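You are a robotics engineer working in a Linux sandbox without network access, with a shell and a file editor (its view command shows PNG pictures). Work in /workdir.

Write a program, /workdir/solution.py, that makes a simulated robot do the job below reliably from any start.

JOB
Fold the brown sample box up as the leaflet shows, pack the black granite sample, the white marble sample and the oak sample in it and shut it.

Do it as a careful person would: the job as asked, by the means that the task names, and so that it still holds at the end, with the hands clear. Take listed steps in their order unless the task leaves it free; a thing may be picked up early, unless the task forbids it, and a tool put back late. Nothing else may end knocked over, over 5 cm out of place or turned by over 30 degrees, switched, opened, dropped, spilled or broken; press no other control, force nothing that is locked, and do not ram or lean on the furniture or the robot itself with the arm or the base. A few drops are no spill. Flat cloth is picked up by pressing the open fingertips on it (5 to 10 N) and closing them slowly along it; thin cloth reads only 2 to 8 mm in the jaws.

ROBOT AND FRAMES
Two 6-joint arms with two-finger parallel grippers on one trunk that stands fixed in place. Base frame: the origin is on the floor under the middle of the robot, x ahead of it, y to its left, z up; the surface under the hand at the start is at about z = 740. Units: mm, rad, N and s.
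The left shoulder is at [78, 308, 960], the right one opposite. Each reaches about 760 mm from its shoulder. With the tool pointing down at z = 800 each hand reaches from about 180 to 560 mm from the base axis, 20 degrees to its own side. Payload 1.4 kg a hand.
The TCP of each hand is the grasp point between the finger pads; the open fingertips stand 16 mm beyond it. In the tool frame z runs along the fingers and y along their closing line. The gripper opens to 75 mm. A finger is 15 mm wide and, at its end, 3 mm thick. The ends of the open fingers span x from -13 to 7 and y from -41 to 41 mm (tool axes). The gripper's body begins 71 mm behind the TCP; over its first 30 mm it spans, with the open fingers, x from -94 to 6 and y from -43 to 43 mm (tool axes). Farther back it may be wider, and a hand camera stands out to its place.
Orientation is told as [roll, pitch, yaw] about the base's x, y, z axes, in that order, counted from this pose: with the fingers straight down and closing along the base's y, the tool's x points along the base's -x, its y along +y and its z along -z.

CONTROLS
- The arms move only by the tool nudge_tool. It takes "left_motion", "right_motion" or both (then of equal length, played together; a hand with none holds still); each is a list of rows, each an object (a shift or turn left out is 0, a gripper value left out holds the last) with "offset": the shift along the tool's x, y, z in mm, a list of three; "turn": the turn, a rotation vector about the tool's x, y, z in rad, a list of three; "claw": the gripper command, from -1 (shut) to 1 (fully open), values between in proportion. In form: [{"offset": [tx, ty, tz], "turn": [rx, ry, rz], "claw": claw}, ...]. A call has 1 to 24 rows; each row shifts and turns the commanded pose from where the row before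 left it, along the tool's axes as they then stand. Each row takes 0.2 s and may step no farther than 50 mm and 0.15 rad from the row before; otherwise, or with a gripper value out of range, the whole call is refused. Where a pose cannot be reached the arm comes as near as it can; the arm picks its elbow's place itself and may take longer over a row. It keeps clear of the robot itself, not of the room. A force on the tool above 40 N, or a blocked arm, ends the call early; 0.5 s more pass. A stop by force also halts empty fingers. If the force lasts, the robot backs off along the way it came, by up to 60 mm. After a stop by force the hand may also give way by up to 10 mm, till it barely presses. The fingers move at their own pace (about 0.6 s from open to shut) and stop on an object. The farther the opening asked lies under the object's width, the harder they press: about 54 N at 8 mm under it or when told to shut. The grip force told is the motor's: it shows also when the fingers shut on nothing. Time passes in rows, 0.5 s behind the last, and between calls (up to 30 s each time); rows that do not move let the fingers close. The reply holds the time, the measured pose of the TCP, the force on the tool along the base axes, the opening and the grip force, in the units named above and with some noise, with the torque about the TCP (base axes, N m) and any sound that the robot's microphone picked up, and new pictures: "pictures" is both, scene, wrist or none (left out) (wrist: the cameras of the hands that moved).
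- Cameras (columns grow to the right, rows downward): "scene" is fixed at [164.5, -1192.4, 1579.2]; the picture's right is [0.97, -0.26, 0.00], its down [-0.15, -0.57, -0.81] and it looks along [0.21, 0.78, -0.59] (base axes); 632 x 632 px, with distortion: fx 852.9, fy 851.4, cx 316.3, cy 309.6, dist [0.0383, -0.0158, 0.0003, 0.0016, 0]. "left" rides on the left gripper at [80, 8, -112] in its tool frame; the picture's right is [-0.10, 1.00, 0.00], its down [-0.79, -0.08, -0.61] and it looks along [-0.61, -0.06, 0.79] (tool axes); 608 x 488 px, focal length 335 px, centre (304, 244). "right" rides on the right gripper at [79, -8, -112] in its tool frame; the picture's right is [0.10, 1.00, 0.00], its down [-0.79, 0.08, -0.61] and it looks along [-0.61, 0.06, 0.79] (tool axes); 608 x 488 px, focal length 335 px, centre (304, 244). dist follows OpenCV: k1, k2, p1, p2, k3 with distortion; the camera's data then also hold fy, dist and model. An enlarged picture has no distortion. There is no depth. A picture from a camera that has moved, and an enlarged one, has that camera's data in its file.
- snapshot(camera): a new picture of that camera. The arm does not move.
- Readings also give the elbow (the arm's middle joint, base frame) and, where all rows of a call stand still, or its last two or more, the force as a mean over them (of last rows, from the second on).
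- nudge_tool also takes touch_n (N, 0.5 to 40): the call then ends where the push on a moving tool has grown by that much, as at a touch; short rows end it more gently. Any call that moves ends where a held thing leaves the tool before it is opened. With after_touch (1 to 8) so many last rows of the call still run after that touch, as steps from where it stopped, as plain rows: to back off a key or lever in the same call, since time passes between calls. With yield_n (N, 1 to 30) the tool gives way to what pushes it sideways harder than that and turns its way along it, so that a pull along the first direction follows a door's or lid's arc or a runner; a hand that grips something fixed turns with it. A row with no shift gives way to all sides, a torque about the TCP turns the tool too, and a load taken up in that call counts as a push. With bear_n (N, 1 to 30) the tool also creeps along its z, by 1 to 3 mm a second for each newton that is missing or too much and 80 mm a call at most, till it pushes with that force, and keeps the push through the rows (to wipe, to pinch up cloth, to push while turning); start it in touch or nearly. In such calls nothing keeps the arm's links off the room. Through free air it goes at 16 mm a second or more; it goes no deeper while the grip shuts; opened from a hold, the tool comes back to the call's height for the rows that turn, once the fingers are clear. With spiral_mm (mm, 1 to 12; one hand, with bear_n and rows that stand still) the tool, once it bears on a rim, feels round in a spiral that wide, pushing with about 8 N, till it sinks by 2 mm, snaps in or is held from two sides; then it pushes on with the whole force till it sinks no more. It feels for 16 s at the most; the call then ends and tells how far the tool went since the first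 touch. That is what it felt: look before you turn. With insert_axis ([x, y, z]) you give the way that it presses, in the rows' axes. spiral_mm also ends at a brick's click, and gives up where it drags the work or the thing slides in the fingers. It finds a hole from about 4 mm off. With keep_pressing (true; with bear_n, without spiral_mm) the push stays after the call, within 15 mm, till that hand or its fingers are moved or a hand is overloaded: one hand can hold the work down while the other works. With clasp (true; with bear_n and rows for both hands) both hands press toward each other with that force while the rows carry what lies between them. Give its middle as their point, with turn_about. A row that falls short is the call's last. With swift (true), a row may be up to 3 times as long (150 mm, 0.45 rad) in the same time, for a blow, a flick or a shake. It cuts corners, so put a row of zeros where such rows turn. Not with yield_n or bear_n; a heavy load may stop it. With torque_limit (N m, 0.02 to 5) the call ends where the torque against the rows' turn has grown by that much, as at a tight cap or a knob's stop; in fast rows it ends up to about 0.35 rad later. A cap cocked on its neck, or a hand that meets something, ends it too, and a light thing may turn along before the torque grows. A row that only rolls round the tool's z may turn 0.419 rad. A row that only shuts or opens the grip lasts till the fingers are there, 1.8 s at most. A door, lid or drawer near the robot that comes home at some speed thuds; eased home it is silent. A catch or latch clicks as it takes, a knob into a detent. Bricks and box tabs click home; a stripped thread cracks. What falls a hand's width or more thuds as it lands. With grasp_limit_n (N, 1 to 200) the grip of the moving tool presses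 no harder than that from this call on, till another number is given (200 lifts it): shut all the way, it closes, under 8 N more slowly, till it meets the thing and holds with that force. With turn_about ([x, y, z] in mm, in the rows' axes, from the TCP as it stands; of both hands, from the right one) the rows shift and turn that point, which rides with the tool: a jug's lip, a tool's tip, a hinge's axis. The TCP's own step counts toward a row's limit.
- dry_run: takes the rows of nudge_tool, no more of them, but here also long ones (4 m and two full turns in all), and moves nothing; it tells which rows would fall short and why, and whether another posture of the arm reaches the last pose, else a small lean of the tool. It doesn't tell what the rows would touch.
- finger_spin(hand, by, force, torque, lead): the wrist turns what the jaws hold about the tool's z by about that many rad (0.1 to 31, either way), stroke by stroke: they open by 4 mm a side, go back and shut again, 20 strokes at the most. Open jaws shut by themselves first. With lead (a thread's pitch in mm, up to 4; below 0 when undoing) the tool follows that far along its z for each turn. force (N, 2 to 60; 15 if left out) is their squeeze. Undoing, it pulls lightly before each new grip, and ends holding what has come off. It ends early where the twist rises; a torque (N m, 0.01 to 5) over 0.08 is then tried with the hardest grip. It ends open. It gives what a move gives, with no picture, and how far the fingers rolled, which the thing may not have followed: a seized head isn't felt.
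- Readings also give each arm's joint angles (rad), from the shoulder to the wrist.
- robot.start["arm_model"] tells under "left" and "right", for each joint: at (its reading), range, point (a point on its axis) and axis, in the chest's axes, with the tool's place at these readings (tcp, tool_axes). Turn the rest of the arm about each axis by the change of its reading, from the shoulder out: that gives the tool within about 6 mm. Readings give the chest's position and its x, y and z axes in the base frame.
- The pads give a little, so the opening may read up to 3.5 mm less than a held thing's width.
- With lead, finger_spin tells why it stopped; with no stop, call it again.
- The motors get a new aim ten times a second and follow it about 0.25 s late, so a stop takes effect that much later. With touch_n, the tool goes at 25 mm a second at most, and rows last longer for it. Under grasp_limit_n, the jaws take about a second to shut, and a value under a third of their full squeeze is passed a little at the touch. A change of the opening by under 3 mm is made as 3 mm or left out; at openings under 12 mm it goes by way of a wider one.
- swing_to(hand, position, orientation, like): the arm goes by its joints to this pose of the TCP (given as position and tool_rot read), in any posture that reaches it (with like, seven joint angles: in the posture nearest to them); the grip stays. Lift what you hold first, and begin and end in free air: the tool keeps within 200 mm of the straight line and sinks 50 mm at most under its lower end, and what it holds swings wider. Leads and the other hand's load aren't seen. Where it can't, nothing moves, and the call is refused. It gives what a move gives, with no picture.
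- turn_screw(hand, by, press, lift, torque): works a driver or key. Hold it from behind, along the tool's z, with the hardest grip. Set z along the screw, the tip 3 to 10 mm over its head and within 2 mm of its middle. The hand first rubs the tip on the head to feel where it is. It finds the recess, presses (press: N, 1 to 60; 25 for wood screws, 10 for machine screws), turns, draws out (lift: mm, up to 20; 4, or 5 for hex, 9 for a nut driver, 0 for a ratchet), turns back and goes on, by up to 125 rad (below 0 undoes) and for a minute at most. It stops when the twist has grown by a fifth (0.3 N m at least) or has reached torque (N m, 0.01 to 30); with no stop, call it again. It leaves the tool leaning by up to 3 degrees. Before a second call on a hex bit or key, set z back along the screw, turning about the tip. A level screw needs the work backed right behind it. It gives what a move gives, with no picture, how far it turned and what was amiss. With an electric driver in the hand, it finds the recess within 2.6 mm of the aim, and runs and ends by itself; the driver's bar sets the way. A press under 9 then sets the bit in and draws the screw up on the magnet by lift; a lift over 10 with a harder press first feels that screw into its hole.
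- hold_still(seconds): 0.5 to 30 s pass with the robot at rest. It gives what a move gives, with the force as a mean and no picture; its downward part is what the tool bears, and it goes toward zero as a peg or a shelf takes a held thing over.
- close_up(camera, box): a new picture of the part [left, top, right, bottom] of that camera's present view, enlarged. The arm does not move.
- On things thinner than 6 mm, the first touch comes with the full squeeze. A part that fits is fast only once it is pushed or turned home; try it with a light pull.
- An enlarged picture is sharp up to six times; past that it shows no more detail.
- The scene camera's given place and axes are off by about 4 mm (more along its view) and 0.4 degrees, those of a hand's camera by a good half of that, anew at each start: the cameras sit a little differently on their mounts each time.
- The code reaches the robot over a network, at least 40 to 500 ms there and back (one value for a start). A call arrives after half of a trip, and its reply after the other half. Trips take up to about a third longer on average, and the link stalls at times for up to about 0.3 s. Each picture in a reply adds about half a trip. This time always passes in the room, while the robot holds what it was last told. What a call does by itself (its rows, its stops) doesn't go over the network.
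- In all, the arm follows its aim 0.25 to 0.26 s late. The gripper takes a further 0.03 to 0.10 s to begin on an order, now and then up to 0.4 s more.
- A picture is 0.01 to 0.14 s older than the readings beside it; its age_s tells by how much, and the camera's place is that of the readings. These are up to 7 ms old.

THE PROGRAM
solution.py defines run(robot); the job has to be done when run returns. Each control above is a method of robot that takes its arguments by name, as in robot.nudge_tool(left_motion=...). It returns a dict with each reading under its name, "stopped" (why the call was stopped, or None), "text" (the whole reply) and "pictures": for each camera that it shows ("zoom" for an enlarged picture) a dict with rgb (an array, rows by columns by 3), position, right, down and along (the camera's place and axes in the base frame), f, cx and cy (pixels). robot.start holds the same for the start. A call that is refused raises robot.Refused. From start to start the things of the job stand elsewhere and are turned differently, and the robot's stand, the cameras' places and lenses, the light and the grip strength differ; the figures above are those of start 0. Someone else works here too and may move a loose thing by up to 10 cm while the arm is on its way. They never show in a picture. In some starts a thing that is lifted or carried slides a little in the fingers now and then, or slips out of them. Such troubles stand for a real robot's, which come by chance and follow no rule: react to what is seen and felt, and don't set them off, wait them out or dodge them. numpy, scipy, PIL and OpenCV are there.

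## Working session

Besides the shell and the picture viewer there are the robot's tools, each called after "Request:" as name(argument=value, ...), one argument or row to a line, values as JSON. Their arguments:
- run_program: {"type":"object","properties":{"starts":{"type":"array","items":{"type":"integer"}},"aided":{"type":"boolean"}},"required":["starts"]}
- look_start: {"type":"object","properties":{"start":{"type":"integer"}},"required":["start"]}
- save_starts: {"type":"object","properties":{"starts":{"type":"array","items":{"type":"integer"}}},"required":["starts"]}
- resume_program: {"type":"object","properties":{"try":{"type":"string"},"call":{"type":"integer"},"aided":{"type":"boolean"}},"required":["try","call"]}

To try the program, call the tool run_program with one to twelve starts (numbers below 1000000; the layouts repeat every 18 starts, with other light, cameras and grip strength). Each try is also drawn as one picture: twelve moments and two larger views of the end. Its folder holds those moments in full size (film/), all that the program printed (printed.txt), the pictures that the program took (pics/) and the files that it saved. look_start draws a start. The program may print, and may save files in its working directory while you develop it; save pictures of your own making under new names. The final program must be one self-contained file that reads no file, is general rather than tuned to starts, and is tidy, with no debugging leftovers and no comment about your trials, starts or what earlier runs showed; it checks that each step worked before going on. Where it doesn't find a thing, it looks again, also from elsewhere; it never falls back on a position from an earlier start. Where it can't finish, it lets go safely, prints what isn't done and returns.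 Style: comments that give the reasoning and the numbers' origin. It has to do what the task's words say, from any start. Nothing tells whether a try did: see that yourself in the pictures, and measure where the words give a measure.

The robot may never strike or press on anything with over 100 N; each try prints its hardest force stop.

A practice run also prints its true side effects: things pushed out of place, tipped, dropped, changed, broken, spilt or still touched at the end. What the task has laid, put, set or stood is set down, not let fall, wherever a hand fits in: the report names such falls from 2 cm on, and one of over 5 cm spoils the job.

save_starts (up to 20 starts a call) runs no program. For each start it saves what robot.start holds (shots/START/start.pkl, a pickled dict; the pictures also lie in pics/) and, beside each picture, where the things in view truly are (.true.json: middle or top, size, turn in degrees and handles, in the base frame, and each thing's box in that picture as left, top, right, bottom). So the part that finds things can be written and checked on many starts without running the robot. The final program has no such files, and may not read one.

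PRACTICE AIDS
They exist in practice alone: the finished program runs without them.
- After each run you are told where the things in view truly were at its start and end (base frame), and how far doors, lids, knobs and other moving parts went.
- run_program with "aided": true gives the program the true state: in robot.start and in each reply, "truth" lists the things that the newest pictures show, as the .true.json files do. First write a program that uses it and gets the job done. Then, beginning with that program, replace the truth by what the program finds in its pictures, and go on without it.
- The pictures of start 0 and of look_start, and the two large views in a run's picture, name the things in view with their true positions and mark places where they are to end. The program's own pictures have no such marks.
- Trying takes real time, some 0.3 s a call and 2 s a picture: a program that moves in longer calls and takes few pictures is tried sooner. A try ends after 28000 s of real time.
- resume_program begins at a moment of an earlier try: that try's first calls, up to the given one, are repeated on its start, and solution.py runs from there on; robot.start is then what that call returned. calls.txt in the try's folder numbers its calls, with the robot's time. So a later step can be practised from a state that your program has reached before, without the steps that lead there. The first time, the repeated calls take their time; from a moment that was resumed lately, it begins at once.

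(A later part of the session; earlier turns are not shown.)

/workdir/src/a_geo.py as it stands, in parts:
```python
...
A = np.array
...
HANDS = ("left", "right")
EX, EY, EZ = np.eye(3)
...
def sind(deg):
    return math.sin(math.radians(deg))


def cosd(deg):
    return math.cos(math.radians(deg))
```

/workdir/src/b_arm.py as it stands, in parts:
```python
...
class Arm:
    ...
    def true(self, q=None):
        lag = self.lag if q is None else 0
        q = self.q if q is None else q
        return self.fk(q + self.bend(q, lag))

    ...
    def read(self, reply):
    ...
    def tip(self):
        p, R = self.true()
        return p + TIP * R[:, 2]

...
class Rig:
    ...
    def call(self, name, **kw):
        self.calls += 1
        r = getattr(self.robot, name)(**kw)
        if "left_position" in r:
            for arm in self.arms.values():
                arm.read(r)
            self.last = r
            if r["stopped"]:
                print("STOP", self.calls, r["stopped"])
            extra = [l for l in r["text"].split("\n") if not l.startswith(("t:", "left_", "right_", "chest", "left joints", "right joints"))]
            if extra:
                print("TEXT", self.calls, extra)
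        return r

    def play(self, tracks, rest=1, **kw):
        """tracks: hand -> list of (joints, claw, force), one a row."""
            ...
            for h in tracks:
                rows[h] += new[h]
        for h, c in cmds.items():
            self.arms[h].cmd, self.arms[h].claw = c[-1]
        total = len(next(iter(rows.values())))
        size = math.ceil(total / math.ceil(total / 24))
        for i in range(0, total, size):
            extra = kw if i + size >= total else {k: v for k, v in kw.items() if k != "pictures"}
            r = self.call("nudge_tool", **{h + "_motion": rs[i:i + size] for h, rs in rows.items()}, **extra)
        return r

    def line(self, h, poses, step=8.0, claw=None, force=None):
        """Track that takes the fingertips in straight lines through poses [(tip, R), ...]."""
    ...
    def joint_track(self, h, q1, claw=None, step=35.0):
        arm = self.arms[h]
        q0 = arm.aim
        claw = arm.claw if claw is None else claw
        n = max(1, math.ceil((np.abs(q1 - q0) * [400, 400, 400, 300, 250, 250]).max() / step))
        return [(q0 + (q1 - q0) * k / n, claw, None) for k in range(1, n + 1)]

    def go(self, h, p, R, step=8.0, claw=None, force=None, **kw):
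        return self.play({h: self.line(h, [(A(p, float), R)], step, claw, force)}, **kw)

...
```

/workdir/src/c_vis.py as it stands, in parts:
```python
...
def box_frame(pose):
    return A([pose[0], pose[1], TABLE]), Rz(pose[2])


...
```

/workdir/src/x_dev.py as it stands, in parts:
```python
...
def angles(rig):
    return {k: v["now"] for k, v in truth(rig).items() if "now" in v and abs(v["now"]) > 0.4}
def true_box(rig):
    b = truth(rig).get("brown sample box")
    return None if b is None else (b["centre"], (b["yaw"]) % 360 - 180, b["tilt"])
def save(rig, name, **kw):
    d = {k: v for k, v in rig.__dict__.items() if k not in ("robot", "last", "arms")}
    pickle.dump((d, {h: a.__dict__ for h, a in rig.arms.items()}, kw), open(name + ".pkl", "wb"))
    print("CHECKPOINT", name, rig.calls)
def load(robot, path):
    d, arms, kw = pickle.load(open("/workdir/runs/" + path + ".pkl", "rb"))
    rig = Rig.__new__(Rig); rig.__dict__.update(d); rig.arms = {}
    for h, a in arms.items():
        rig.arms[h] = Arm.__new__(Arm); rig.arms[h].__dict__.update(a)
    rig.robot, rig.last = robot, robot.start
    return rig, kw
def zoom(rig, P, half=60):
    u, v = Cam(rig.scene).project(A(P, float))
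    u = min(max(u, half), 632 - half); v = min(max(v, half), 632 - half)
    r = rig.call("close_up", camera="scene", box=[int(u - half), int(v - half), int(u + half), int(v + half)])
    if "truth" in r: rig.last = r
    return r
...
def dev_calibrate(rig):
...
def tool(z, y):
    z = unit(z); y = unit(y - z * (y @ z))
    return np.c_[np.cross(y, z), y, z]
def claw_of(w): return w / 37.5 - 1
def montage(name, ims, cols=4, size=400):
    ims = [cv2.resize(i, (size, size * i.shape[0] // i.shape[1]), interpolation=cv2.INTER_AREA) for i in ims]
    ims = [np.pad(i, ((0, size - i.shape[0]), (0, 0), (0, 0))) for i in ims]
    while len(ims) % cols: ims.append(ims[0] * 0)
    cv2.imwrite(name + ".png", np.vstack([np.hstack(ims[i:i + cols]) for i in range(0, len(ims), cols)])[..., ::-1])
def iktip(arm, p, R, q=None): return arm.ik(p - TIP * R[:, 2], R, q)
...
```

```bash
cd /workdir && cat src/c_vis.py src/x_dev.py dev/e.py mk.sh dev/lib.py
```

```text
# ---------------------------------------------------------------- cameras
class Cam:
    def __init__(self, pic, p=None, R=None):
        self.rgb = pic["rgb"]
        self.p = A(pic["position"], float) if p is None else p
        self.R = np.c_[pic["right"], pic["down"], pic["along"]] if R is None else R
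        self.f = A([pic["f"], pic.get("fy", pic["f"])])
        self.c = A([pic["cx"], pic["cy"]])
        self.dist = pic.get("dist")

    def project(self, P, p=None, R=None):
        d = (P - (self.p if p is None else p)) @ (self.R if R is None else R)
        xy = d[..., :2] / np.maximum(d[..., 2:], 1.0)
        if self.dist is not None:
            k1, k2, p1, p2, k3 = self.dist
            x, y = xy[..., 0], xy[..., 1]
            r2 = np.minimum(x * x + y * y, 1.0)
            g = 1 + r2 * (k1 + r2 * (k2 + r2 * k3))
            xy = np.stack([x * g + 2 * p1 * x * y + p2 * (r2 + 2 * x * x),
                           y * g + p1 * (r2 + 2 * y * y) + 2 * p2 * x * y], -1)
        return self.c + self.f * xy


HALF = [(0, 181.3), (33.4, 181.3), (34.7, 184.5), (66, 184.5), (67.4, 181.3), (85.4, 181.3), (88.2, 135.5), (88.2, 128.5),
        (92.5, 128.5), (92.5, 87), (91.5, 81.5), (91.5, 78.5), (94.6, 78.5), (94.6, 138.8), (126, 138.8), (136, 119),
        (136, 78.5), (138, 78.5), (138, -78.5), (136, -78.5), (136, -112.5), (126, -131.5), (94.6, -131.5), (94.6, -78.5),
        (91, -78.5), (91, -128.5), (86.8, -128.5), (86.8, -135), (93.3, -135.2), (102, -140.5), (110.3, -150.5),
        (119.3, -165.6), (125, -177.3), (125, -259.8), (87.5, -275), (86.8, -281.8), (81.5, -282), (70, -319.6), (0, -319.6)]
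OUTLINE = A(HALF + [(-x, y) for x, y in HALF[::-1]])
SLOT = A([(32, 73.6), (68.6, 73.6), (68.6, 78.3), (32, 78.3), (32, 73.6)])
TABLE = 740.0


def outline_samples(step=4):
    P, N = [], []
    for poly in (OUTLINE, SLOT, SLOT[::-1] * [-1, 1]):
        for a, b in zip(poly[:-1], poly[1:]):
            L = np.linalg.norm(b - a)
            if L >= 6:
                t = (b - a) / L
                for s in np.linspace(2, L - 2, max(1, int(L / step))):
                    P.append([*(a + t * s), 3.0])
                    N.append([-t[1], t[0], 0])
    return A(P), A(N)


def box_frame(pose):
    return A([pose[0], pose[1], TABLE]), Rz(pose[2])


def hand_mask(h):
    m = np.zeros((488, 608), np.uint8)
    cv2.fillPoly(m, [A([(0, 400), (60, 300), (150, 245), (195, 175), (232, 175), (230, 330), (365, 330), (365, 185), (415, 185),
                        (580, 370), (500, 488), (0, 488)])], 1)
    return m if h == "right" else m[:, ::-1].copy()


def match_outline(cam, pose, mask, reach):
    P0, N = outline_samples()
    o, Rb = box_frame(pose)
    P, N = P0 @ Rb.T + o, N @ Rb.T
    f = cam.rgb.astype(np.float32)
    F = cv2.GaussianBlur(f[..., 0] - f[..., 2], (0, 0), 0.7)
    H, W = F.shape
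    uv = cam.project(P)
    t = cam.project(P + np.cross(N, EZ)) - uv
    n = np.c_[-t[:, 1], t[:, 0]] / (np.linalg.norm(t, axis=1)[:, None] + 1e-9)
    n *= np.sign(((cam.project(P + N) - uv) * n).sum(1))[:, None]
    ok = (uv > 5).all(1) & (uv < [W - 5, H - 5]).all(1) & ((P - cam.p) @ cam.R[:, 2] > 30)
    s = np.arange(-reach - 1, reach + 1.01, 0.25)
    q = uv[:, None] + s[None, :, None] * n[:, None]
    v = map_coordinates(F, [q[..., 1] - 0.5, q[..., 0] - 0.5], order=1, mode="nearest")
    g, s = v[:, :-4] - v[:, 4:], s[2:-2]
    m = map_coordinates(mask, [q[..., 1], q[..., 0]], order=0, mode="nearest")[:, 2:-2]
    g = g * (m == 0)
    ok &= (m[:, len(s) // 2] == 0) & (g.max(1) > 8)
    w = np.clip(g - 0.6 * g.max(1)[:, None], 0, None) * (np.abs(s - s[g.argmax(1)][:, None]) < 2)
    at = uv + ((w * s).sum(1) / (w.sum(1) + 1e-9))[:, None] * n
    return P0[ok], at[ok], n[ok]


def locate_camera(cam, pose, mask, reaches=(40, 30, 20, 12, 6, 3, 2, 2)):
    p0, R0 = cam.p, cam.R
    o, Rb = box_frame(pose)
    x = np.zeros(6)
    for reach in reaches:
        P, at, n = match_outline(cam, pose, mask, reach)
        Pw = P @ Rb.T + o

        def res(x):
            return np.r_[((cam.project(Pw, p0 + x[:3], rv(x[3:]) @ R0) - at) * n).sum(1), x[:3] / 60 * reach, x[3:] / 0.3 * reach]
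        r = least_squares(res, x, loss="cauchy", f_scale=max(0.4, reach / 4), x_scale=[1, 1, 1, .003, .003, .003], max_nfev=12)
        x = r.x
        cam.p, cam.R = p0 + x[:3], rv(x[3:]) @ R0
    e = np.abs(r.fun[:-6])
    good = e < 1.0
    return P[good], at[good], n[good], np.median(e) if len(e) else 9


CAL_SIGMA = np.r_[np.radians([0.7, 1, 1, 2.2, 2, 2]), 2.3, 2.3, 2.3, np.radians([0.25] * 3), 0.5, 0.7, 0.7]


def calibrate(rig, shots, pose):
    """shots: (hand, q, lag, cam, P, at, n)."""
    taus = [rig.arms[s[0]].weight(s[1]) for s in shots]
    infos = []
    o, Rb = box_frame(pose)
    for h, q, lag, cam, P, at, n, pose_k in shots:
        ok, Rk = box_frame(pose_k)
        pc, Rc = Rk.T @ (cam.p - ok), Rk.T @ cam.R
        def res(x):
            return ((cam.project(P, pc + x[:3], rv(x[3:]) @ Rc) - at) * n).sum(1)
        J = A([(res(d) - res(d * 0)) / d.sum() for d in np.diag([.1] * 3 + [3e-4] * 3)]).T
        C = np.linalg.inv(J.T @ J / 1.0 ** 2 + 1e-6 * np.eye(6)) + np.diag([0.6] * 3 + [0.002] * 3) ** 2
        infos.append((pc, Rc, np.linalg.cholesky(np.linalg.inv(C)).T))

    def res(x):
        o, Rb = box_frame(x[30:33])
        out = [x[:30] / np.r_[CAL_SIGMA, CAL_SIGMA], (x[30:33] - pose) / 30]
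        for s, tau, (pc, Rc, L) in zip(shots, taus, infos):
            arm = rig.arms[s[0]]
            cal = x[:15] if s[0] == "left" else x[15:30]
            p, R = arm.camera(*arm.fk(s[1] + arm.bend(s[1], s[2], cal, tau)), cal)
            out.append(L @ np.r_[Rb.T @ (p - o) - pc, logr(Rb.T @ R @ Rc.T)])
        return np.concatenate(out)
    x0 = np.r_[rig.arms["left"].cal, rig.arms["right"].cal, pose]
    r = least_squares(res, x0, loss="soft_l1", f_scale=2.0, x_scale=np.r_[CAL_SIGMA, CAL_SIGMA, 1, 1, 1])
    rig.arms["left"].cal, rig.arms["right"].cal = r.x[:15], r.x[15:30]
    return r.x[30:33], r.fun[33:].reshape(-1, 6)


# ---------------------------------------------------------------- dev helpers
def truth(rig):
    return {t["name"].replace("brown sample box ", ""): t for t in rig.last.get("truth", [])}
def angles(rig):
    return {k: v["now"] for k, v in truth(rig).items() if "now" in v and abs(v["now"]) > 0.4}
def true_box(rig):
    b = truth(rig).get("brown sample box")
    return None if b is None else (b["centre"], (b["yaw"]) % 360 - 180, b["tilt"])
def save(rig, name, **kw):
    d = {k: v for k, v in rig.__dict__.items() if k not in ("robot", "last", "arms")}
    pickle.dump((d, {h: a.__dict__ for h, a in rig.arms.items()}, kw), open(name + ".pkl", "wb"))
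    print("CHECKPOINT", name, rig.calls)
def load(robot, path):
    d, arms, kw = pickle.load(open("/workdir/runs/" + path + ".pkl", "rb"))
    rig = Rig.__new__(Rig); rig.__dict__.update(d); rig.arms = {}
    for h, a in arms.items():
        rig.arms[h] = Arm.__new__(Arm); rig.arms[h].__dict__.update(a)
    rig.robot, rig.last = robot, robot.start
    return rig, kw
def zoom(rig, P, half=60):
    u, v = Cam(rig.scene).project(A(P, float))
    u = min(max(u, half), 632 - half); v = min(max(v, half), 632 - half)
    r = rig.call("close_up", camera="scene", box=[int(u - half), int(v - half), int(u + half), int(v + half)])
    if "truth" in r: rig.last = r
    return r
def park(rig, h):
    sg = 1 if h == "left" else -1
    arm = rig.arms[h]
    return rig.joint_track(h, arm.ik(A([230, 440 * sg, 930.]), Rz(40 * sg) @ DOWN, arm.q0)[0])
def dev_calibrate(rig):
    rig.scene = dict(rig.robot.start["pictures"]["scene"]); rig.scene["rgb"] = None
    c, th, _ = true_box(rig)
    pose = A([c[0], c[1], th], float)
    shots = []
    rig.play({"left": park(rig, "left")})
    for h, sg in (("right", -1), ("left", 1)):
        arm = rig.arms[h]
        for dx, dy, z, pitch, lean, roll in [(-30, -40, 930, -5, 0, 0), (-30, -40, 880, -10, 20, 70), (-30, -20, 850, -25, -20, 0), (-30, -40, 880, -10, -15, -70), (-30, 0, 840, 0, 15, -20)]:
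            p = A([c[0] + dx, c[1] + dy, z])
            if h == 'left': p += [-20, 60, 0]; pitch -= 12
            az = math.degrees(math.atan2(p[1] - 300 * sg, p[0] - 60))
            q, e = arm.ik(p, Rz(az) @ Ry(pitch) @ Rx(lean) @ Rz(roll) @ DOWN)
            rig.play({h: rig.joint_track(h, q)}, rest=3)
            e0 = rig.error(h); qq, lag = arm.q.copy(), arm.lag.copy()
            r = rig.call("snapshot", camera=h)
            cam = Cam(r["pictures"][h], *arm.camera(*arm.true()))
            P, at, n, e = locate_camera(cam, pose, hand_mask(h))
            cam.rgb = None
            print(h, len(P), round(e, 2), e0, rig.calls)
            if len(P) > 80 and e < 0.4: shots.append((h, qq, lag, cam, P, at, n, pose))
        rig.play({h: park(rig, h)})
    pose2, e = calibrate(rig, shots, pose)
    print("pose", pose, pose2, "res", np.round(e.std(0), 2), [(np.degrees(a.cal[:6]), a.cal[6:9], a.cal[12:]) for a in rig.arms.values()])
    rig.pose = pose2
def tool(z, y):
    z = unit(z); y = unit(y - z * (y @ z))
    return np.c_[np.cross(y, z), y, z]
def claw_of(w): return w / 37.5 - 1
def montage(name, ims, cols=4, size=400):
    ims = [cv2.resize(i, (size, size * i.shape[0] // i.shape[1]), interpolation=cv2.INTER_AREA) for i in ims]
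    ims = [np.pad(i, ((0, size - i.shape[0]), (0, 0), (0, 0))) for i in ims]
    while len(ims) % cols: ims.append(ims[0] * 0)
    cv2.imwrite(name + ".png", np.vstack([np.hstack(ims[i:i + cols]) for i in range(0, len(ims), cols)])[..., ::-1])
def iktip(arm, p, R, q=None): return arm.ik(p - TIP * R[:, 2], R, q)
def best_hold(rig, h, points, others, w_other, n=250, seed=0):
    arm = rig.arms[h]; sg = 1 if h == "left" else -1
    rng = np.random.default_rng(seed); best = None
    for _ in range(n):
        p = points[rng.integers(len(points))]
        az = math.degrees(math.atan2(p[1] - 300 * sg, p[0] - 60))
        a, b, c = rng.uniform(-45, 10), rng.uniform(-35, 35), rng.uniform(-100, 100)
        R = Rz(az) @ Ry(a) @ Rx(b) @ Rz(c) @ DOWN
        q, e = arm.ik(p - TIP * R[:, 2], R, arm.q0, margin=0.12)
        if e > 0.3: continue
        g = min(rig.gap(q, o, 0, w_other) if h == "left" else rig.gap(o, q, w_other, 0) for o in others)
        v = unit(p - arm.chain(q)[2][3])
        cost = 3 * max(0, 25 - g) + math.degrees(math.acos(-v[2])) + 0.1 * abs(c)
        if best is None or cost < best[0]: best = (cost, p, R, q, g, (a, b, c))
    print("hold", h, round(best[0]), round(best[4]), A(best[5]))
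    return best[1:4]
def run(robot):
    rig,_=load(robot,'007_start4/cal')
    o,Rb=box_frame(rig.pose);X,Y=Rb[:,0],Rb[:,1]
    W=lambda *p:o+Rb@A(p,float)
    L,Rr=rig.arms['left'],rig.arms['right']
    ims=[]
    def snap(P,half=55): ims.append(zoom(rig,P,half)['pictures']['zoom']['rgb'])
    y0=0
    def ori(al):
        R=tool(-EZ*cosd(al)+X*sind(al),X)
        if R[:,0]@Y>0: R=tool(R[:,2],-X)
        return R
    def rep(tag):
        p,R=Rr.true(); u=R[:,1]*np.sign(R[:,1]@X); t=Rr.tip()
        print(tag,'A',Rb.T@(t+u*Rr.width/2-o),'B',Rb.T@(t-u*Rr.width/2-o),'w',Rr.width,Rr.grip,'F',Rb.T@Rr.force,angles(rig),true_box(rig),rig.calls)
    def pose(al,w,a):
        R=ori(al);u=R[:,1]*np.sign(R[:,1]@X)
        return a-u*w/2,R
    def wrench(al,w,N,lift):
        R=ori(al);u=R[:,1]*np.sign(R[:,1]@X)
        return np.r_[(lift-N)*EZ,np.cross(u*w/2,-N*EZ)+np.cross(-u*w/2,lift*EZ)]
    a=W(-82,y0,2)
    w=66
    p,R=pose(2.5,w,a)
    rig.play({'right':rig.joint_track('right',iktip(Rr,p+[0,0,50],R)[0],claw=claw_of(w))})
    rig.go('right',p+[0,0,6],R,rest=2);rep('above')
    rig.go('right',p,R,step=2,force=wrench(2.5,w,12,-2),rest=2);rep('down');snap(W(-120,y0,20))
    w=56
    p,R=pose(2.5,w,a)
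    rig.go('right',p,R,step=1,force=wrench(2.5,w,14,-1),claw=claw_of(35),grasp_limit_n=8,rest=4);rep('shut');snap(W(-120,y0,20))
    for al in (-2,-7,-13,-20,-27):
        p,R=pose(al,w,a)
        rig.go('right',p,R,step=4,force=wrench(al,w,16,2),rest=2);rep('roll %d'%al);snap(W(-120,y0,20))
    rig.go('right',p,R,claw=1,rest=3);rep('open')
    rig.go('right',p+[0,0,70],R,rest=3);rep('free');snap(W(-120,y0,20))
    rig.call('hold_still',seconds=10);rep('later')
    montage('m',ims)
    save(rig,'pried')
#!/bin/bash
cd /workdir; cat src/[a-w]_*.py src/x_dev.py ${1:-dev/e.py} > solution.py; python3 -c "import ast;ast.parse(open('solution.py').read())"
import glob
exec(''.join(open(f).read() for f in sorted(glob.glob('/workdir/src/[a-x]_*.py'))))
class FakeRobot:
    def __init__(s,n): s.start=pickle.load(open(f'/workdir/shots/{n}/start.pkl','rb'))
```

View /workdir/runs/012_start4/m.png

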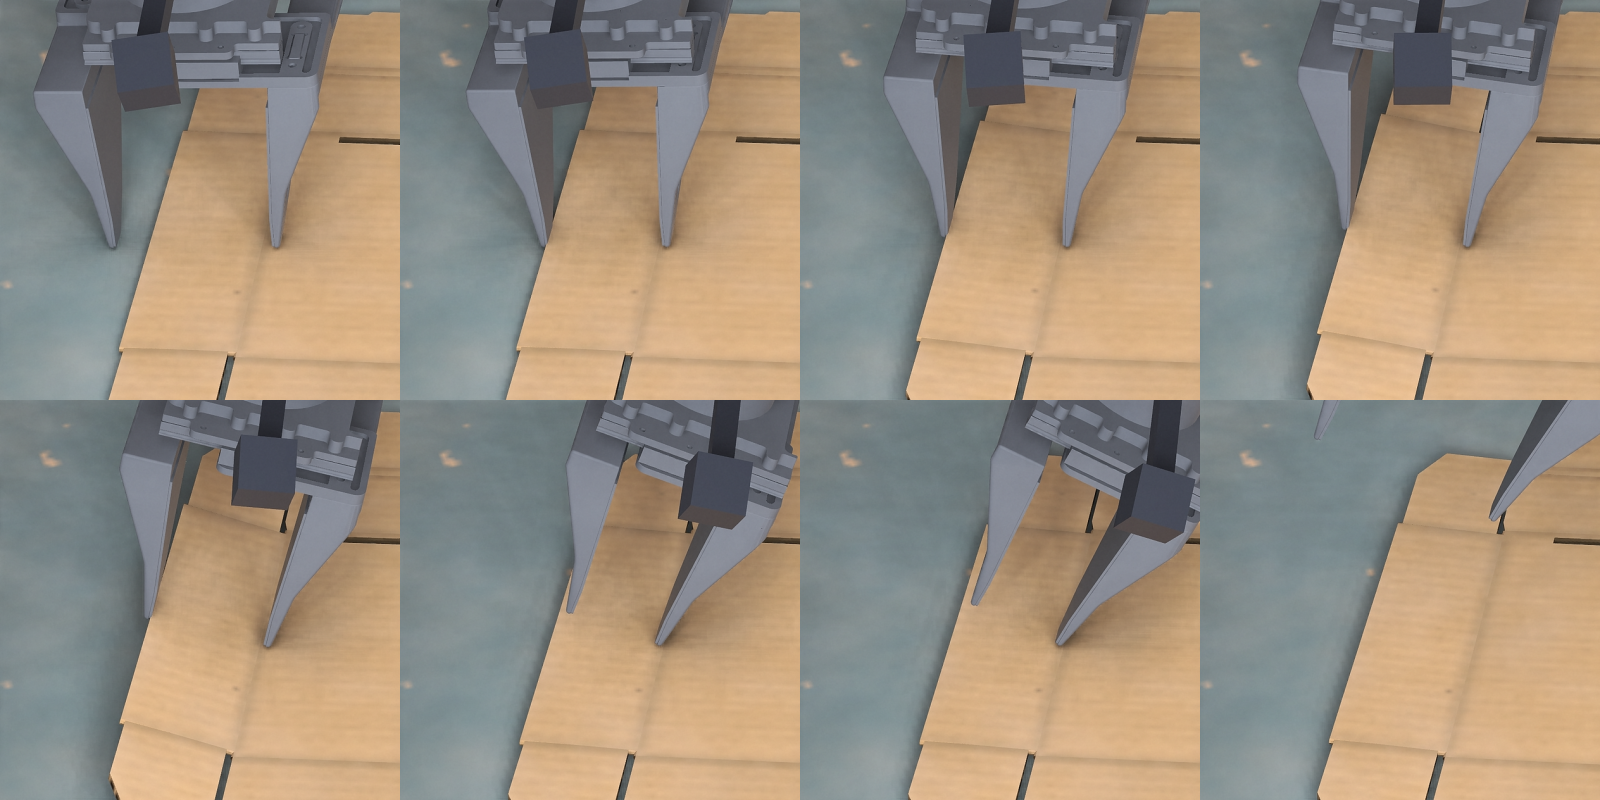

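View /workdir/start0/pics/000_scene.png

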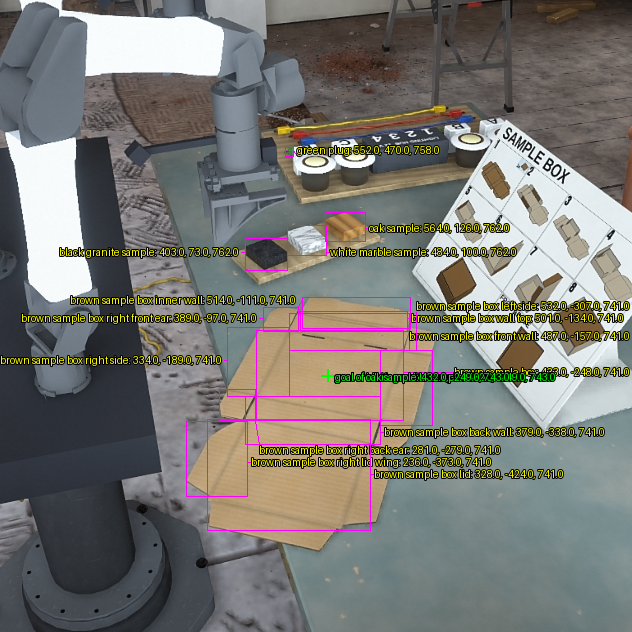

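```bash
cd /workdir && cat > dev/e.py <<'EOF'
def run(robot):
    rig,_=load(robot,'007_start4/cal')
    o,Rb=box_frame(rig.pose);X,Y=Rb[:,0],Rb[:,1]
    W=lambda *p:o+Rb@A(p,float)
    L,Rr=rig.arms['left'],rig.arms['right']
    ims=[]
    def snap(P,half=55): ims.append(zoom(rig,P,half)['pictures']['zoom']['rgb'])
    y0=0
    def ori(al):
        R=tool(-EZ*cosd(al)+X*sind(al),X)
        if R[:,0]@Y>0: R=tool(R[:,2],-X)
        return R
    def rep(tag):
        p,R=Rr.true(); u=R[:,1]*np.sign(R[:,1]@X); t=Rr.tip()
        print(tag,'A',Rb.T@(t+u*Rr.width/2-o),'al',round(math.degrees(math.asin(R[:,2]@X)),1),'w',Rr.width,Rr.grip,list(angles(rig).values()),true_box(rig)[:2],rig.calls)
    def pose(al,w,a):
        R=ori(al);u=R[:,1]*np.sign(R[:,1]@X)
        return a-u*w/2,R
    def wrench(al,w,N,lift):
        R=ori(al);u=R[:,1]*np.sign(R[:,1]@X)
        return np.r_[(lift-N)*EZ,np.cross(u*w/2,-N*EZ)+np.cross(-u*w/2,lift*EZ)]
    a=W(-82,y0,2)
    w=66
    p,R=pose(2.5,w,a)
    rig.play({'right':rig.joint_track('right',iktip(Rr,p+[0,0,50],R)[0],claw=claw_of(w))})
    snap(W(-120,y0,20))
    for stroke in range(4):
        w=66
        p,R=pose(2.5,w,a)
        rig.go('right',p+[0,0,6],R,rest=1,claw=claw_of(w))
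        rig.go('right',p,R,step=2,force=wrench(2.5,w,12,-2),rest=1);rep('down')
        w=52
        p,R=pose(2.5,w,a)
        rig.go('right',p,R,step=3,force=wrench(2.5,w,14,-1),claw=-1,grasp_limit_n=12,rest=4);rep('shut');
        w=Rr.width+4
        tr=[]
        for al in (-3,-9,-15,-21,-27):
            p,R=pose(al,w,a)
            tr.append((iktip(Rr,p,R)[0],-1,wrench(al,w,16,2)))
        rig.play({'right':tr},rest=1);rep('roll');snap(W(-120,y0,20))
        rig.go('right',p,R,claw=claw_of(66),rest=3);rep('open')
        p,R=pose(2.5,66,a)
        rig.go('right',p+[0,0,12],R,rest=2);rep('free');snap(W(-120,y0,20))
        if Rr.width<10:break
    montage('m',ims,cols=5,size=300)
    save(rig,'pried')
EOF
./mk.sh
```

```text
(no output)
```

Request:
resume_program(
  try="007_start4",
  call=23,
  aided=true,
)

```text
start 4: the program ran to its end; ended at 116 s after 34 calls; force stops 0; side effects: none; picture: runs/013_start4/film.png
truly, at the start (base frame, mm): brown sample box middle [430.0, -36.0, 741.0], turned 163.0 degrees; black granite sample middle [463.0, 298.0, 762.0], turned -109.0 degrees; brown sample box inside top [429.0, -37.0, 743.0], turned 163.0 degrees; white marble sample middle [541.0, 266.0, 762.0], turned -116.0 degrees; oak sample middle [620.0, 235.0, 762.0], turned -110.0 degrees; brown sample box right side middle [320.0, -2.0, 741.0], turned to 0.0 degrees (shut 90.0, open 0.0); brown sample box right back ear middle [289.0, -103.0, 741.0], turned to 0.0 degrees (shut 90.0, open 0.0); brown sample box right front ear middle [351.0, 100.0, 741.0], turned to -0.0 degrees (shut 90.0, open 0.0); brown sample box back wall middle [399.0, -137.0, 741.0], turned to -0.0 degrees (shut 90.0, open 0.0); brown sample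 box right lid wing middle [269.0, -205.0, 741.0], turned to 0.0 degrees (shut 90.0, open 0.0); brown sample box front wall middle [460.0, 65.0, 741.0], turned to -0.0 degrees (shut 90.0, open 0.0); brown sample box wall top middle [468.0, 91.0, 741.0], turned to -0.0 degrees (shut 90.0, open 0.0); brown sample box inner wall middle [476.0, 116.0, 741.0], turned to 0.0 degrees (shut 90.0, open 0.0); brown sample box lid middle [370.0, -232.0, 741.0], turned to 0.0 degrees (shut 90.0, open 0.0); sample board middle [541.0, 266.0, 746.0], turned -112.0 degrees; brown sample box left side middle [540.0, -69.0, 741.0], turned to 0.0 degrees (shut 90.0, open 0.0)
truly, at the end (base frame, mm): brown sample box middle [437.0, -40.0, 742.0], turned 162.0 degrees; black granite sample middle [463.0, 298.0, 762.0], turned -109.0 degrees; brown sample box inside top [437.0, -42.0, 743.0], turned 162.0 degrees; white marble sample middle [541.0, 266.0, 762.0], turned -116.0 degrees; oak sample middle [620.0, 235.0, 762.0], turned -110.0 degrees; brown sample box right side middle [330.0, -4.0, 750.0], turned to 21.1 degrees (shut 90.0, open 0.0); brown sample box right back ear middle [297.0, -104.0, 750.0], turned to 0.0 degrees (shut 90.0, open 0.0); brown sample box right front ear middle [364.0, 98.0, 750.0], turned to 0.0 degrees (shut 90.0, open 0.0); brown sample box back wall middle [404.0, -140.0, 742.0], turned to 0.0 degrees (shut 90.0, open 0.0); brown sample box front wall middle [471.0, 60.0, 742.0], turned to 0.0 degrees (shut 90.0, open 0.0); brown sample box wall top middle [479.0, 85.0, 742.0], turned to -0.0 degrees (shut 90.0, open 0.0); brown sample box right lid wing middle [272.0, -205.0, 742.0], turned to 0.0 degrees (shut 90.0, open 0.0); brown sample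 box inner wall middle [488.0, 110.0, 742.0], turned to -0.0 degrees (shut 90.0, open 0.0); brown sample box lid middle [372.0, -235.0, 741.0], turned to -0.0 degrees (shut 90.0, open 0.0); brown sample box left side middle [547.0, -77.0, 742.0], turned to 0.0 degrees (shut 90.0, open 0.0); brown sample box left back ear middle [513.0, -176.0, 742.0], turned to 0.0 degrees (shut 90.0, open 0.0)
truly, parts that move: brown sample box right side turns from 90 (shut) to 0 (open) degrees: 0 at the start, 0 to 48.2 on the way, 21.1 at the end; brown sample box right back ear turns from 90 (shut) to 0 (open) degrees: 0 at the start, 0 to 0 on the way, 0 at the end; brown sample box right front ear turns from 90 (shut) to 0 (open) degrees: -0 at the start, -0 to -0 on the way, 0 at the end; brown sample box back wall turns from 90 (shut) to 0 (open) degrees: -0 at the start, -0 to -0 on the way, 0 at the end; brown sample box right lid wing turns from 90 (shut) to 0 (open) degrees: 0 at the start, 0 to 0 on the way, 0 at the end; brown sample box front wall turns from 90 (shut) to 0 (open) degrees: -0 at the start, -0 to -0 on the way, 0 at the end; brown sample box wall top turns from 90 (shut) to 0 (open) degrees: -0 at the start, -0 to -0 on the way, -0 at the end; brown sample box inner wall turns from 90 (shut) to 0 (open) degrees: 0 at the start, 0 to 0 on the way, -0 at the end
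down A [-87.1   1.2   2.2] al 2.2 w 65.9 0.0 [] ([430.0, -36.0, 741.0], -17.0) 27
shut A [-91.2   1.8   1.8] al 2.0 w 50.4 10.7 [] ([428.0, -35.0, 741.0], -17.0) 28
roll A [-92.9   2.7   2.1] al -27.3 w 28.4 0.1 [5.0] ([429.0, -35.0, 741.0], -17.0) 29
open A [-85.2  -1.4   4.1] al -29.9 w 65.9 0.0 [5.0] ([431.0, -36.0, 741.0], -17.0) 31
free A [-81.5  -2.1  11.8] al 2.1 w 65.9 0.1 [5.0] ([431.0, -38.0, 742.0], -17.0) 32
down A [-82.6  -2.8   2.2] al 2.1 w 65.5 0.0 [5.0] ([431.0, -38.0, 741.0], -17.0) 35
shut A [-85.6  -2.2   1.7] al 2.1 w 54.4 10.4 [6.7] ([429.0, -37.0, 741.0], -17.0) 36
roll A [-89.3  -1.4   2. ] al -27.0 w 43.9 0.0 [13.7] ([434.0, -38.0, 741.0], -17.0) 37
open A [-91.4  -1.8   3.4] al -30.8 w 66.2 0.1 [11.6] ([432.0, -37.0, 741.0], -17.0) 39
free A [-81.7  -0.4  14. ] al 2.2 w 66.2 0.1 [11.6] ([441.0, -41.0, 742.0], -18.0) 40
down A [-82.8  -0.9   2.6] al 2.3 w 66.2 0.1 [11.5] ([441.0, -41.0, 741.0], -18.0) 43
shut A [-87.5  -0.5   1.6] al 2.6 w 43.9 7.3 [11.2] ([438.0, -40.0, 742.0], -18.0) 44
roll A [-85.6  -1.    2.7] al -26.9 w 41.8 10.7 [41.8] ([438.0, -40.0, 741.0], -18.0) 45
open A [-84.6  -2.7   3. ] al -29.6 w 65.5 0.1 [17.1] ([438.0, -40.0, 741.0], -18.0) 47
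free A [-81.4  -1.5  12.6] al 2.2 w 65.9 0.2 [17.1] ([439.0, -41.0, 742.0], -18.0) 48
down A [-83.   -2.6   2.4] al 2.3 w 65.5 0.0 [17.1] ([439.0, -41.0, 741.0], -18.0) 51
shut A [-87.9  -2.    1.7] al 2.5 w 44.3 8.7 [17.1] ([436.0, -39.0, 741.0], -18.0) 52
roll A [-86.4  -2.3   2. ] al -27.4 w 41.8 10.6 [48.1] ([436.0, -39.0, 741.0], -18.0) 53
open A [-86.1  -4.2   3.2] al -30.2 w 65.5 0.0 [21.1] ([436.0, -39.0, 741.0], -18.0) 55
free A [-81.9  -1.1  13.3] al 2.4 w 65.9 0.0 [21.1] ([437.0, -40.0, 742.0], -18.0) 56
CHECKPOINT pried 57
```

```bash
cd /workdir && cat > dev/e.py <<'EOF'
def run(robot):
    rig,_=load(robot,'013_start4/pried')
    rig.pose=rig.pose+[7,-4,-1]
    o,Rb=box_frame(rig.pose);X,Y=Rb[:,0],Rb[:,1]
    W=lambda *p:o+Rb@A(p,float)
    L,Rr=rig.arms['left'],rig.arms['right']
    ims=[]
    def snap(P,half=55): ims.append(zoom(rig,P,half)['pictures']['zoom']['rgb'])
    y0=0
    def ori(al):
        R=tool(-EZ*cosd(al)+X*sind(al),X)
        if R[:,0]@Y>0: R=tool(R[:,2],-X)
        return R
    def rep(tag):
        p,R=Rr.true(); u=R[:,1]*np.sign(R[:,1]@X); t=Rr.tip()
        print(tag,Rb.T@(t-o),'al',round(math.degrees(math.asin(R[:,2]@X)),1),'w',Rr.width,Rr.grip,list(angles(rig).values()),true_box(rig),rig.last['t'])
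    H=W(-93.5,y0,1.5)
    def at(al,s):
        R=ori(al); return H-s*R[:,2],R
    p,R=pose=W(-150,y0,40),ori(38)
    rig.go('right',W(-110,y0,50),ori(10),step=20,claw=claw_of(44))
    rig.go('right',p,R,step=20)
    rig.go('right',W(-135,y0,16),R,step=8,rest=2);rep('low');snap(W(-120,y0,20))
    rig.go('right',W(-112,y0,17),R,step=4,rest=2);rep('in');snap(W(-120,y0,20))
    rig.go('right',*at(38,20),step=4,claw=-1,grasp_limit_n=25,rest=5);rep('shut');snap(W(-120,y0,20))
    for al in (20,0,-15,-30,-40):
        rig.go('right',*at(al,16),step=10,force=-3*EZ,rest=2,claw=-1);rep('roll');snap(W(-100,y0,20))
        if al<=0:
            p,R=at(al,20)
            rig.go('right',p+[0,0,0],R,claw=1,rest=4);rep('  open')
            rig.go('right',*at(min(al+25,10),24),step=10,rest=2);rep('  free')
            rig.go('right',*at(min(al+25,10),18),claw=-1,rest=6);rep('  shut')
    rig.call('hold_still',seconds=10)
    rig.go('right',*at(-40,16),step=10,force=-3*EZ,rest=2,claw=-1);rep('roll')
    rig.call('hold_still',seconds=20)
    rig.go('right',*at(-40,20),claw=1,rest=4)
    rig.go('right',*at(0,24),step=10,rest=2);rep('  free');snap(W(-100,y0,20))
    rig.call('hold_still',seconds=20);rep('later')
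    montage('m',ims,cols=5,size=300)
    save(rig,'pried')
EOF
./mk.sh
```

```text
(no output)
```

Request:
resume_program(
  try="013_start4",
  call=57,
  aided=true,
)

```text
start 4: the program ran to its end; ended at 234 s after 37 calls; force stops 0; side effects: none; picture: runs/014_start4/film.png
truly, at the start (base frame, mm): brown sample box middle [430.0, -36.0, 741.0], turned 163.0 degrees; black granite sample middle [463.0, 298.0, 762.0], turned -109.0 degrees; brown sample box inside top [429.0, -37.0, 743.0], turned 163.0 degrees; white marble sample middle [541.0, 266.0, 762.0], turned -116.0 degrees; oak sample middle [620.0, 235.0, 762.0], turned -110.0 degrees; brown sample box right side middle [320.0, -2.0, 741.0], turned to 0.0 degrees (shut 90.0, open 0.0); brown sample box right back ear middle [289.0, -103.0, 741.0], turned to 0.0 degrees (shut 90.0, open 0.0); brown sample box right front ear middle [351.0, 100.0, 741.0], turned to -0.0 degrees (shut 90.0, open 0.0); brown sample box back wall middle [399.0, -137.0, 741.0], turned to -0.0 degrees (shut 90.0, open 0.0); brown sample box right lid wing middle [269.0, -205.0, 741.0], turned to 0.0 degrees (shut 90.0, open 0.0); brown sample box front wall middle [460.0, 65.0, 741.0], turned to -0.0 degrees (shut 90.0, open 0.0); brown sample box wall top middle [468.0, 91.0, 741.0], turned to -0.0 degrees (shut 90.0, open 0.0); brown sample box inner wall middle [476.0, 116.0, 741.0], turned to 0.0 degrees (shut 90.0, open 0.0); brown sample box lid middle [370.0, -232.0, 741.0], turned to 0.0 degrees (shut 90.0, open 0.0); sample board middle [541.0, 266.0, 746.0], turned -112.0 degrees; brown sample box left side middle [540.0, -69.0, 741.0], turned to 0.0 degrees (shut 90.0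, open 0.0)
truly, at the end (base frame, mm): brown sample box middle [469.0, -49.0, 741.0], turned 162.0 degrees; black granite sample middle [463.0, 298.0, 762.0], turned -109.0 degrees; brown sample box inside top [468.0, -51.0, 743.0], turned 162.0 degrees; white marble sample middle [541.0, 266.0, 762.0], turned -116.0 degrees; oak sample middle [620.0, 235.0, 762.0], turned -110.0 degrees; brown sample box right side middle [360.0, -14.0, 748.0], turned to 16.5 degrees (shut 90.0, open 0.0); brown sample box right back ear middle [328.0, -114.0, 748.0], turned to 0.0 degrees (shut 90.0, open 0.0); brown sample box right front ear middle [393.0, 88.0, 748.0], turned to 0.0 degrees (shut 90.0, open 0.0); brown sample box back wall middle [437.0, -150.0, 741.0], turned to 0.0 degrees (shut 90.0, open 0.0); brown sample box front wall middle [501.0, 51.0, 742.0], turned to 0.1 degrees (shut 90.0, open 0.0); brown sample box wall top middle [510.0, 76.0, 742.0], turned to -0.0 degrees (shut 90.0, open 0.0); brown sample box right lid wing middle [305.0, -215.0, 742.0], turned to 0.1 degrees (shut 90.0, open 0.0); brown sample box inner wall middle [518.0, 102.0, 742.0], turned to -0.0 degrees (shut 90.0, open 0.0); brown sample box lid middle [406.0, -245.0, 742.0], turned to -0.0 degrees (shut 90.0, open 0.0); brown sample box left side middle [579.0, -85.0, 742.0], turned to 0.0 degrees (shut 90.0, open 0.0); brown sample box left back ear middle [546.0, -184.0, 742.0], turned to 0.0 degrees (shut 90.0, open 0.0)
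truly, parts that move: brown sample box right side turns from 90 (shut) to 0 (open) degrees: 0 at the start, 0 to 48.2 on the way, 16.5 at the end; brown sample box right back ear turns from 90 (shut) to 0 (open) degrees: 0 at the start, 0 to 0 on the way, 0 at the end; brown sample box right front ear turns from 90 (shut) to 0 (open) degrees: -0 at the start, -0 to -0 on the way, 0 at the end; brown sample box back wall turns from 90 (shut) to 0 (open) degrees: -0 at the start, -0 to -0 on the way, 0 at the end; brown sample box right lid wing turns from 90 (shut) to 0 (open) degrees: 0 at the start, 0 to 0.1 on the way, 0.1 at the end; brown sample box front wall turns from 90 (shut) to 0 (open) degrees: -0 at the start, -0 to 0.2 on the way, 0.1 at the end; brown sample box wall top turns from 90 (shut) to 0 (open) degrees: -0 at the start, -0 to -0 on the way, -0 at the end; brown sample box inner wall turns from 90 (shut) to 0 (open) degrees: 0 at the start, 0 to 0 on the way, -0 at the end
1.0], -19.0, 0) 130.0
STOP 68 stopped in row 4 (right hand): the held thing left the tool; the commanded pose is now the measured one
TEXT 68 ['stopped in row 4 (right hand): the held thing left the tool; the commanded pose is now the measured one']
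roll [-103.2    0.7   13.7] al 9.5 w 0.0 45.5 [12.2] ([469.0, -49.0, 742.0], -18.0, 0) 132.3
  open [-103.1   12.4   38.8] al 10.9 w 74.9 0.0 [16.5] ([469.0, -49.0, 741.0], -18.0, 0) 134.4
  free [-110.7    0.3   31.4] al 21.3 w 74.9 0.0 [16.5] ([469.0, -49.0, 741.0], -18.0, 0) 136.5
  shut [-105.5   -0.1   26. ] al 21.4 w 39.2 0.2 [16.5] ([469.0, -49.0, 741.0], -18.0, 0) 138.7
roll [-93.5   4.2  21.1] al -2.8 w 0.0 5.6 [16.5] ([469.0, -49.0, 741.0], -18.0, 0) 141.7
  open [-94.7   2.5  32.1] al -2.9 w 74.9 0.1 [16.5] ([469.0, -49.0, 741.0], -18.0, 0) 144.0
  free [-109.4   -0.6   31.1] al 21.3 w 74.9 0.0 [16.5] ([469.0, -49.0, 741.0], -18.0, 0) 146.9
  shut [-105.5   -1.7   23.1] al 21.4 w 39.2 0.1 [16.5] ([469.0, -49.0, 741.0], -18.0, 0) 149.1
REACH right [362.8 -12.3 755.4] 1.4 [ 36.8  74.2  39.8  85.7  66.9 -38.8]
roll [-86.7   5.5  18.3] al -16.1 w 0.0 9.1 [16.5] ([469.0, -49.0, 741.0], -18.0, 0) 153.2
REACH right [364.7 -12.9 758.8] 1.9 [ 36.6  73.7  40.   85.7  66.9 -38.8]
  open [-90.4   0.   28.9] al -16.6 w 74.9 0.0 [16.5] ([469.0, -49.0, 741.0], -18.0, 0) 155.4
  free [-103.3    1.4   33.3] al 6.2 w 74.9 0.0 [16.5] ([469.0, -49.0, 741.0], -18.0, 0) 158.4
  shut [-103.     1.1   23.2] al 6.2 w 38.9 0.1 [16.5] ([469.0, -49.0, 741.0], -18.0, 0) 160.6
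REACH right [365.  -13.  753.8] 8.6 [ 34.   75.4  39.8  85.7  60.3 -41.5]
roll [-82.7   5.5  18.5] al -21.2 w 0.0 11.8 [16.5] ([469.0, -49.0, 741.0], -18.0, 0) 164.5
REACH right [367.4 -13.7 756.8] 9.1 [ 33.7  74.9  39.8  85.7  60.4 -41.5]
  open [-86.5   2.5  27.8] al -21.5 w 74.5 0.0 [16.5] ([469.0, -49.0, 741.0], -18.0, 0) 167.3
  free [-98.5   0.5  33.8] al -3.6 w 74.5 0.1 [16.5] ([469.0, -49.0, 741.0], -18.0, 0) 170.1
  shut [-97.5   2.5  26.5] al -3.5 w 38.9 0.1 [16.5] ([469.0, -49.0, 741.0], -18.0, 0) 172.3
REACH right [365.  -13.  753.8] 8.6 [ 34.   75.4  39.8  85.7  60.3 -41.5]
roll [-81.2   5.7  19.7] al -20.9 w 0.0 19.1 [16.5] ([469.0, -49.0, 741.0], -18.0, 0) 186.1
REACH right [367.4 -13.7 756.8] 9.1 [ 33.7  74.9  39.8  85.7  60.4 -41.5]
  free [-105.9    2.1   33. ] al 11.3 w 74.5 0.2 [16.5] ([469.0, -49.0, 741.0], -18.0, 0) 213.1
later [-105.9    2.1   33. ] al 11.3 w 74.5 0.0 [16.5] ([469.0, -49.0, 741.0], -18.0, 0) 234.3
CHECKPOINT pried 94
```

```bash
cd /workdir && head -12 runs/014_start4/printed.txt
```

```text
low [-137.9   -1.7   16.9] al 37.3 w 45.0 0.0 [21.1] ([437.0, -40.0, 742.0], -18.0, 0) 121.5
in [-113.6    0.7   17.4] al 37.3 w 45.0 0.1 [21.1] ([437.0, -40.0, 742.0], -18.0, 0) 124.3
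shut [-107.4    2.3   18.9] al 37.5 w 10.1 0.0 [21.4] ([459.0, -49.0, 742.0], -20.0, 0) 127.0
roll [-105.6    1.1   14.4] al 19.2 w 4.0 24.7 [17.3] ([465.0, -48.0, 741.0], -19.0, 0) 130.0
STOP 68 stopped in row 4 (right hand): the held thing left the tool; the commanded pose is now the measured one
TEXT 68 ['stopped in row 4 (right hand): the held thing left the tool; the commanded pose is now the measured one']
roll [-103.2    0.7   13.7] al 9.5 w 0.0 45.5 [12.2] ([469.0, -49.0, 742.0], -18.0, 0) 132.3
  open [-103.1   12.4   38.8] al 10.9 w 74.9 0.0 [16.5] ([469.0, -49.0, 741.0], -18.0, 0) 134.4
  free [-110.7    0.3   31.4] al 21.3 w 74.9 0.0 [16.5] ([469.0, -49.0, 741.0], -18.0, 0) 136.5
  shut [-105.5   -0.1   26. ] al 21.4 w 39.2 0.2 [16.5] ([469.0, -49.0, 741.0], -18.0, 0) 138.7
roll [-93.5   4.2  21.1] al -2.8 w 0.0 5.6 [16.5] ([469.0, -49.0, 741.0], -18.0, 0) 141.7
  open [-94.7   2.5  32.1] al -2.9 w 74.9 0.1 [16.5] ([469.0, -49.0, 741.0], -18.0, 0) 144.0
```

View /workdir/runs/014_start4/m.png

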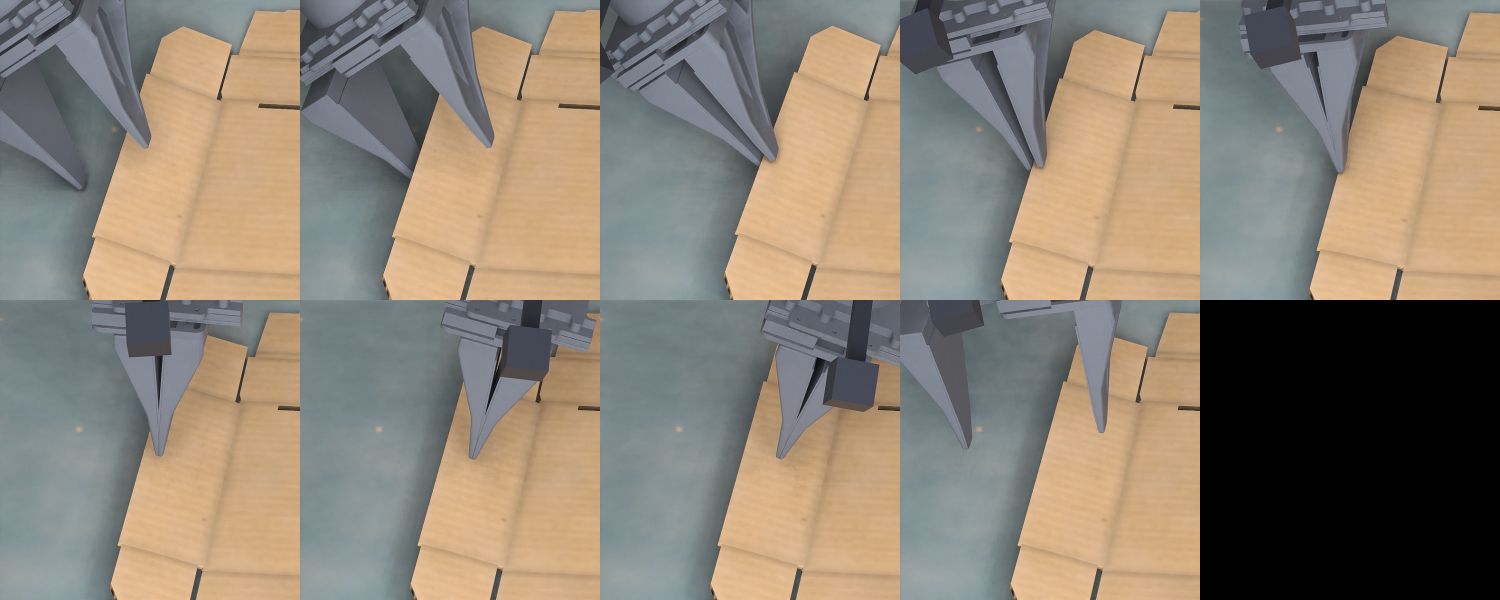

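```bash
cd /workdir
python3 - <<'EOF'
s=open('src/b_arm.py').read()
s=s.replace('''            if r["stopped"]:
                print("STOP", self.calls, r["stopped"])
            extra = [l for l in r["text"].split("\\n") if not l.startswith(("t:", "left_", "right_", "chest", "left joints", "right joints"))]
            if extra:
                print("TEXT", self.calls, extra)
''','''            extra = [l[:150] for l in r["text"].split("\\n") if not l.startswith(("t:", "left_", "right_", "chest", "left joints", "right joints"))]
            if extra:
                print("TEXT", self.calls, extra)
            if r["stopped"]:
                for h in HANDS:
                    if h + "_motion" in kw:
                        arm = self.arms[h]
                        arm.cmd, arm.aim, arm.way = arm.q.copy(), arm.q.copy(), np.zeros(6)
''')
s=s.replace('''for h, rs in rows.items()}, **extra)
        return r''','''for h, rs in rows.items()}, **extra)
            if r["stopped"]:
                break
        return r''')
open('src/b_arm.py','w').write(s)
EOF
cat > dev/e.py <<'EOF'
def run(robot):
    rig=Rig(robot)
    dev_calibrate(rig)
    zoom(rig,[350,-50,740],150)
    save(rig,'cal')
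EOF
./mk.sh
```

```text
(no output)
```

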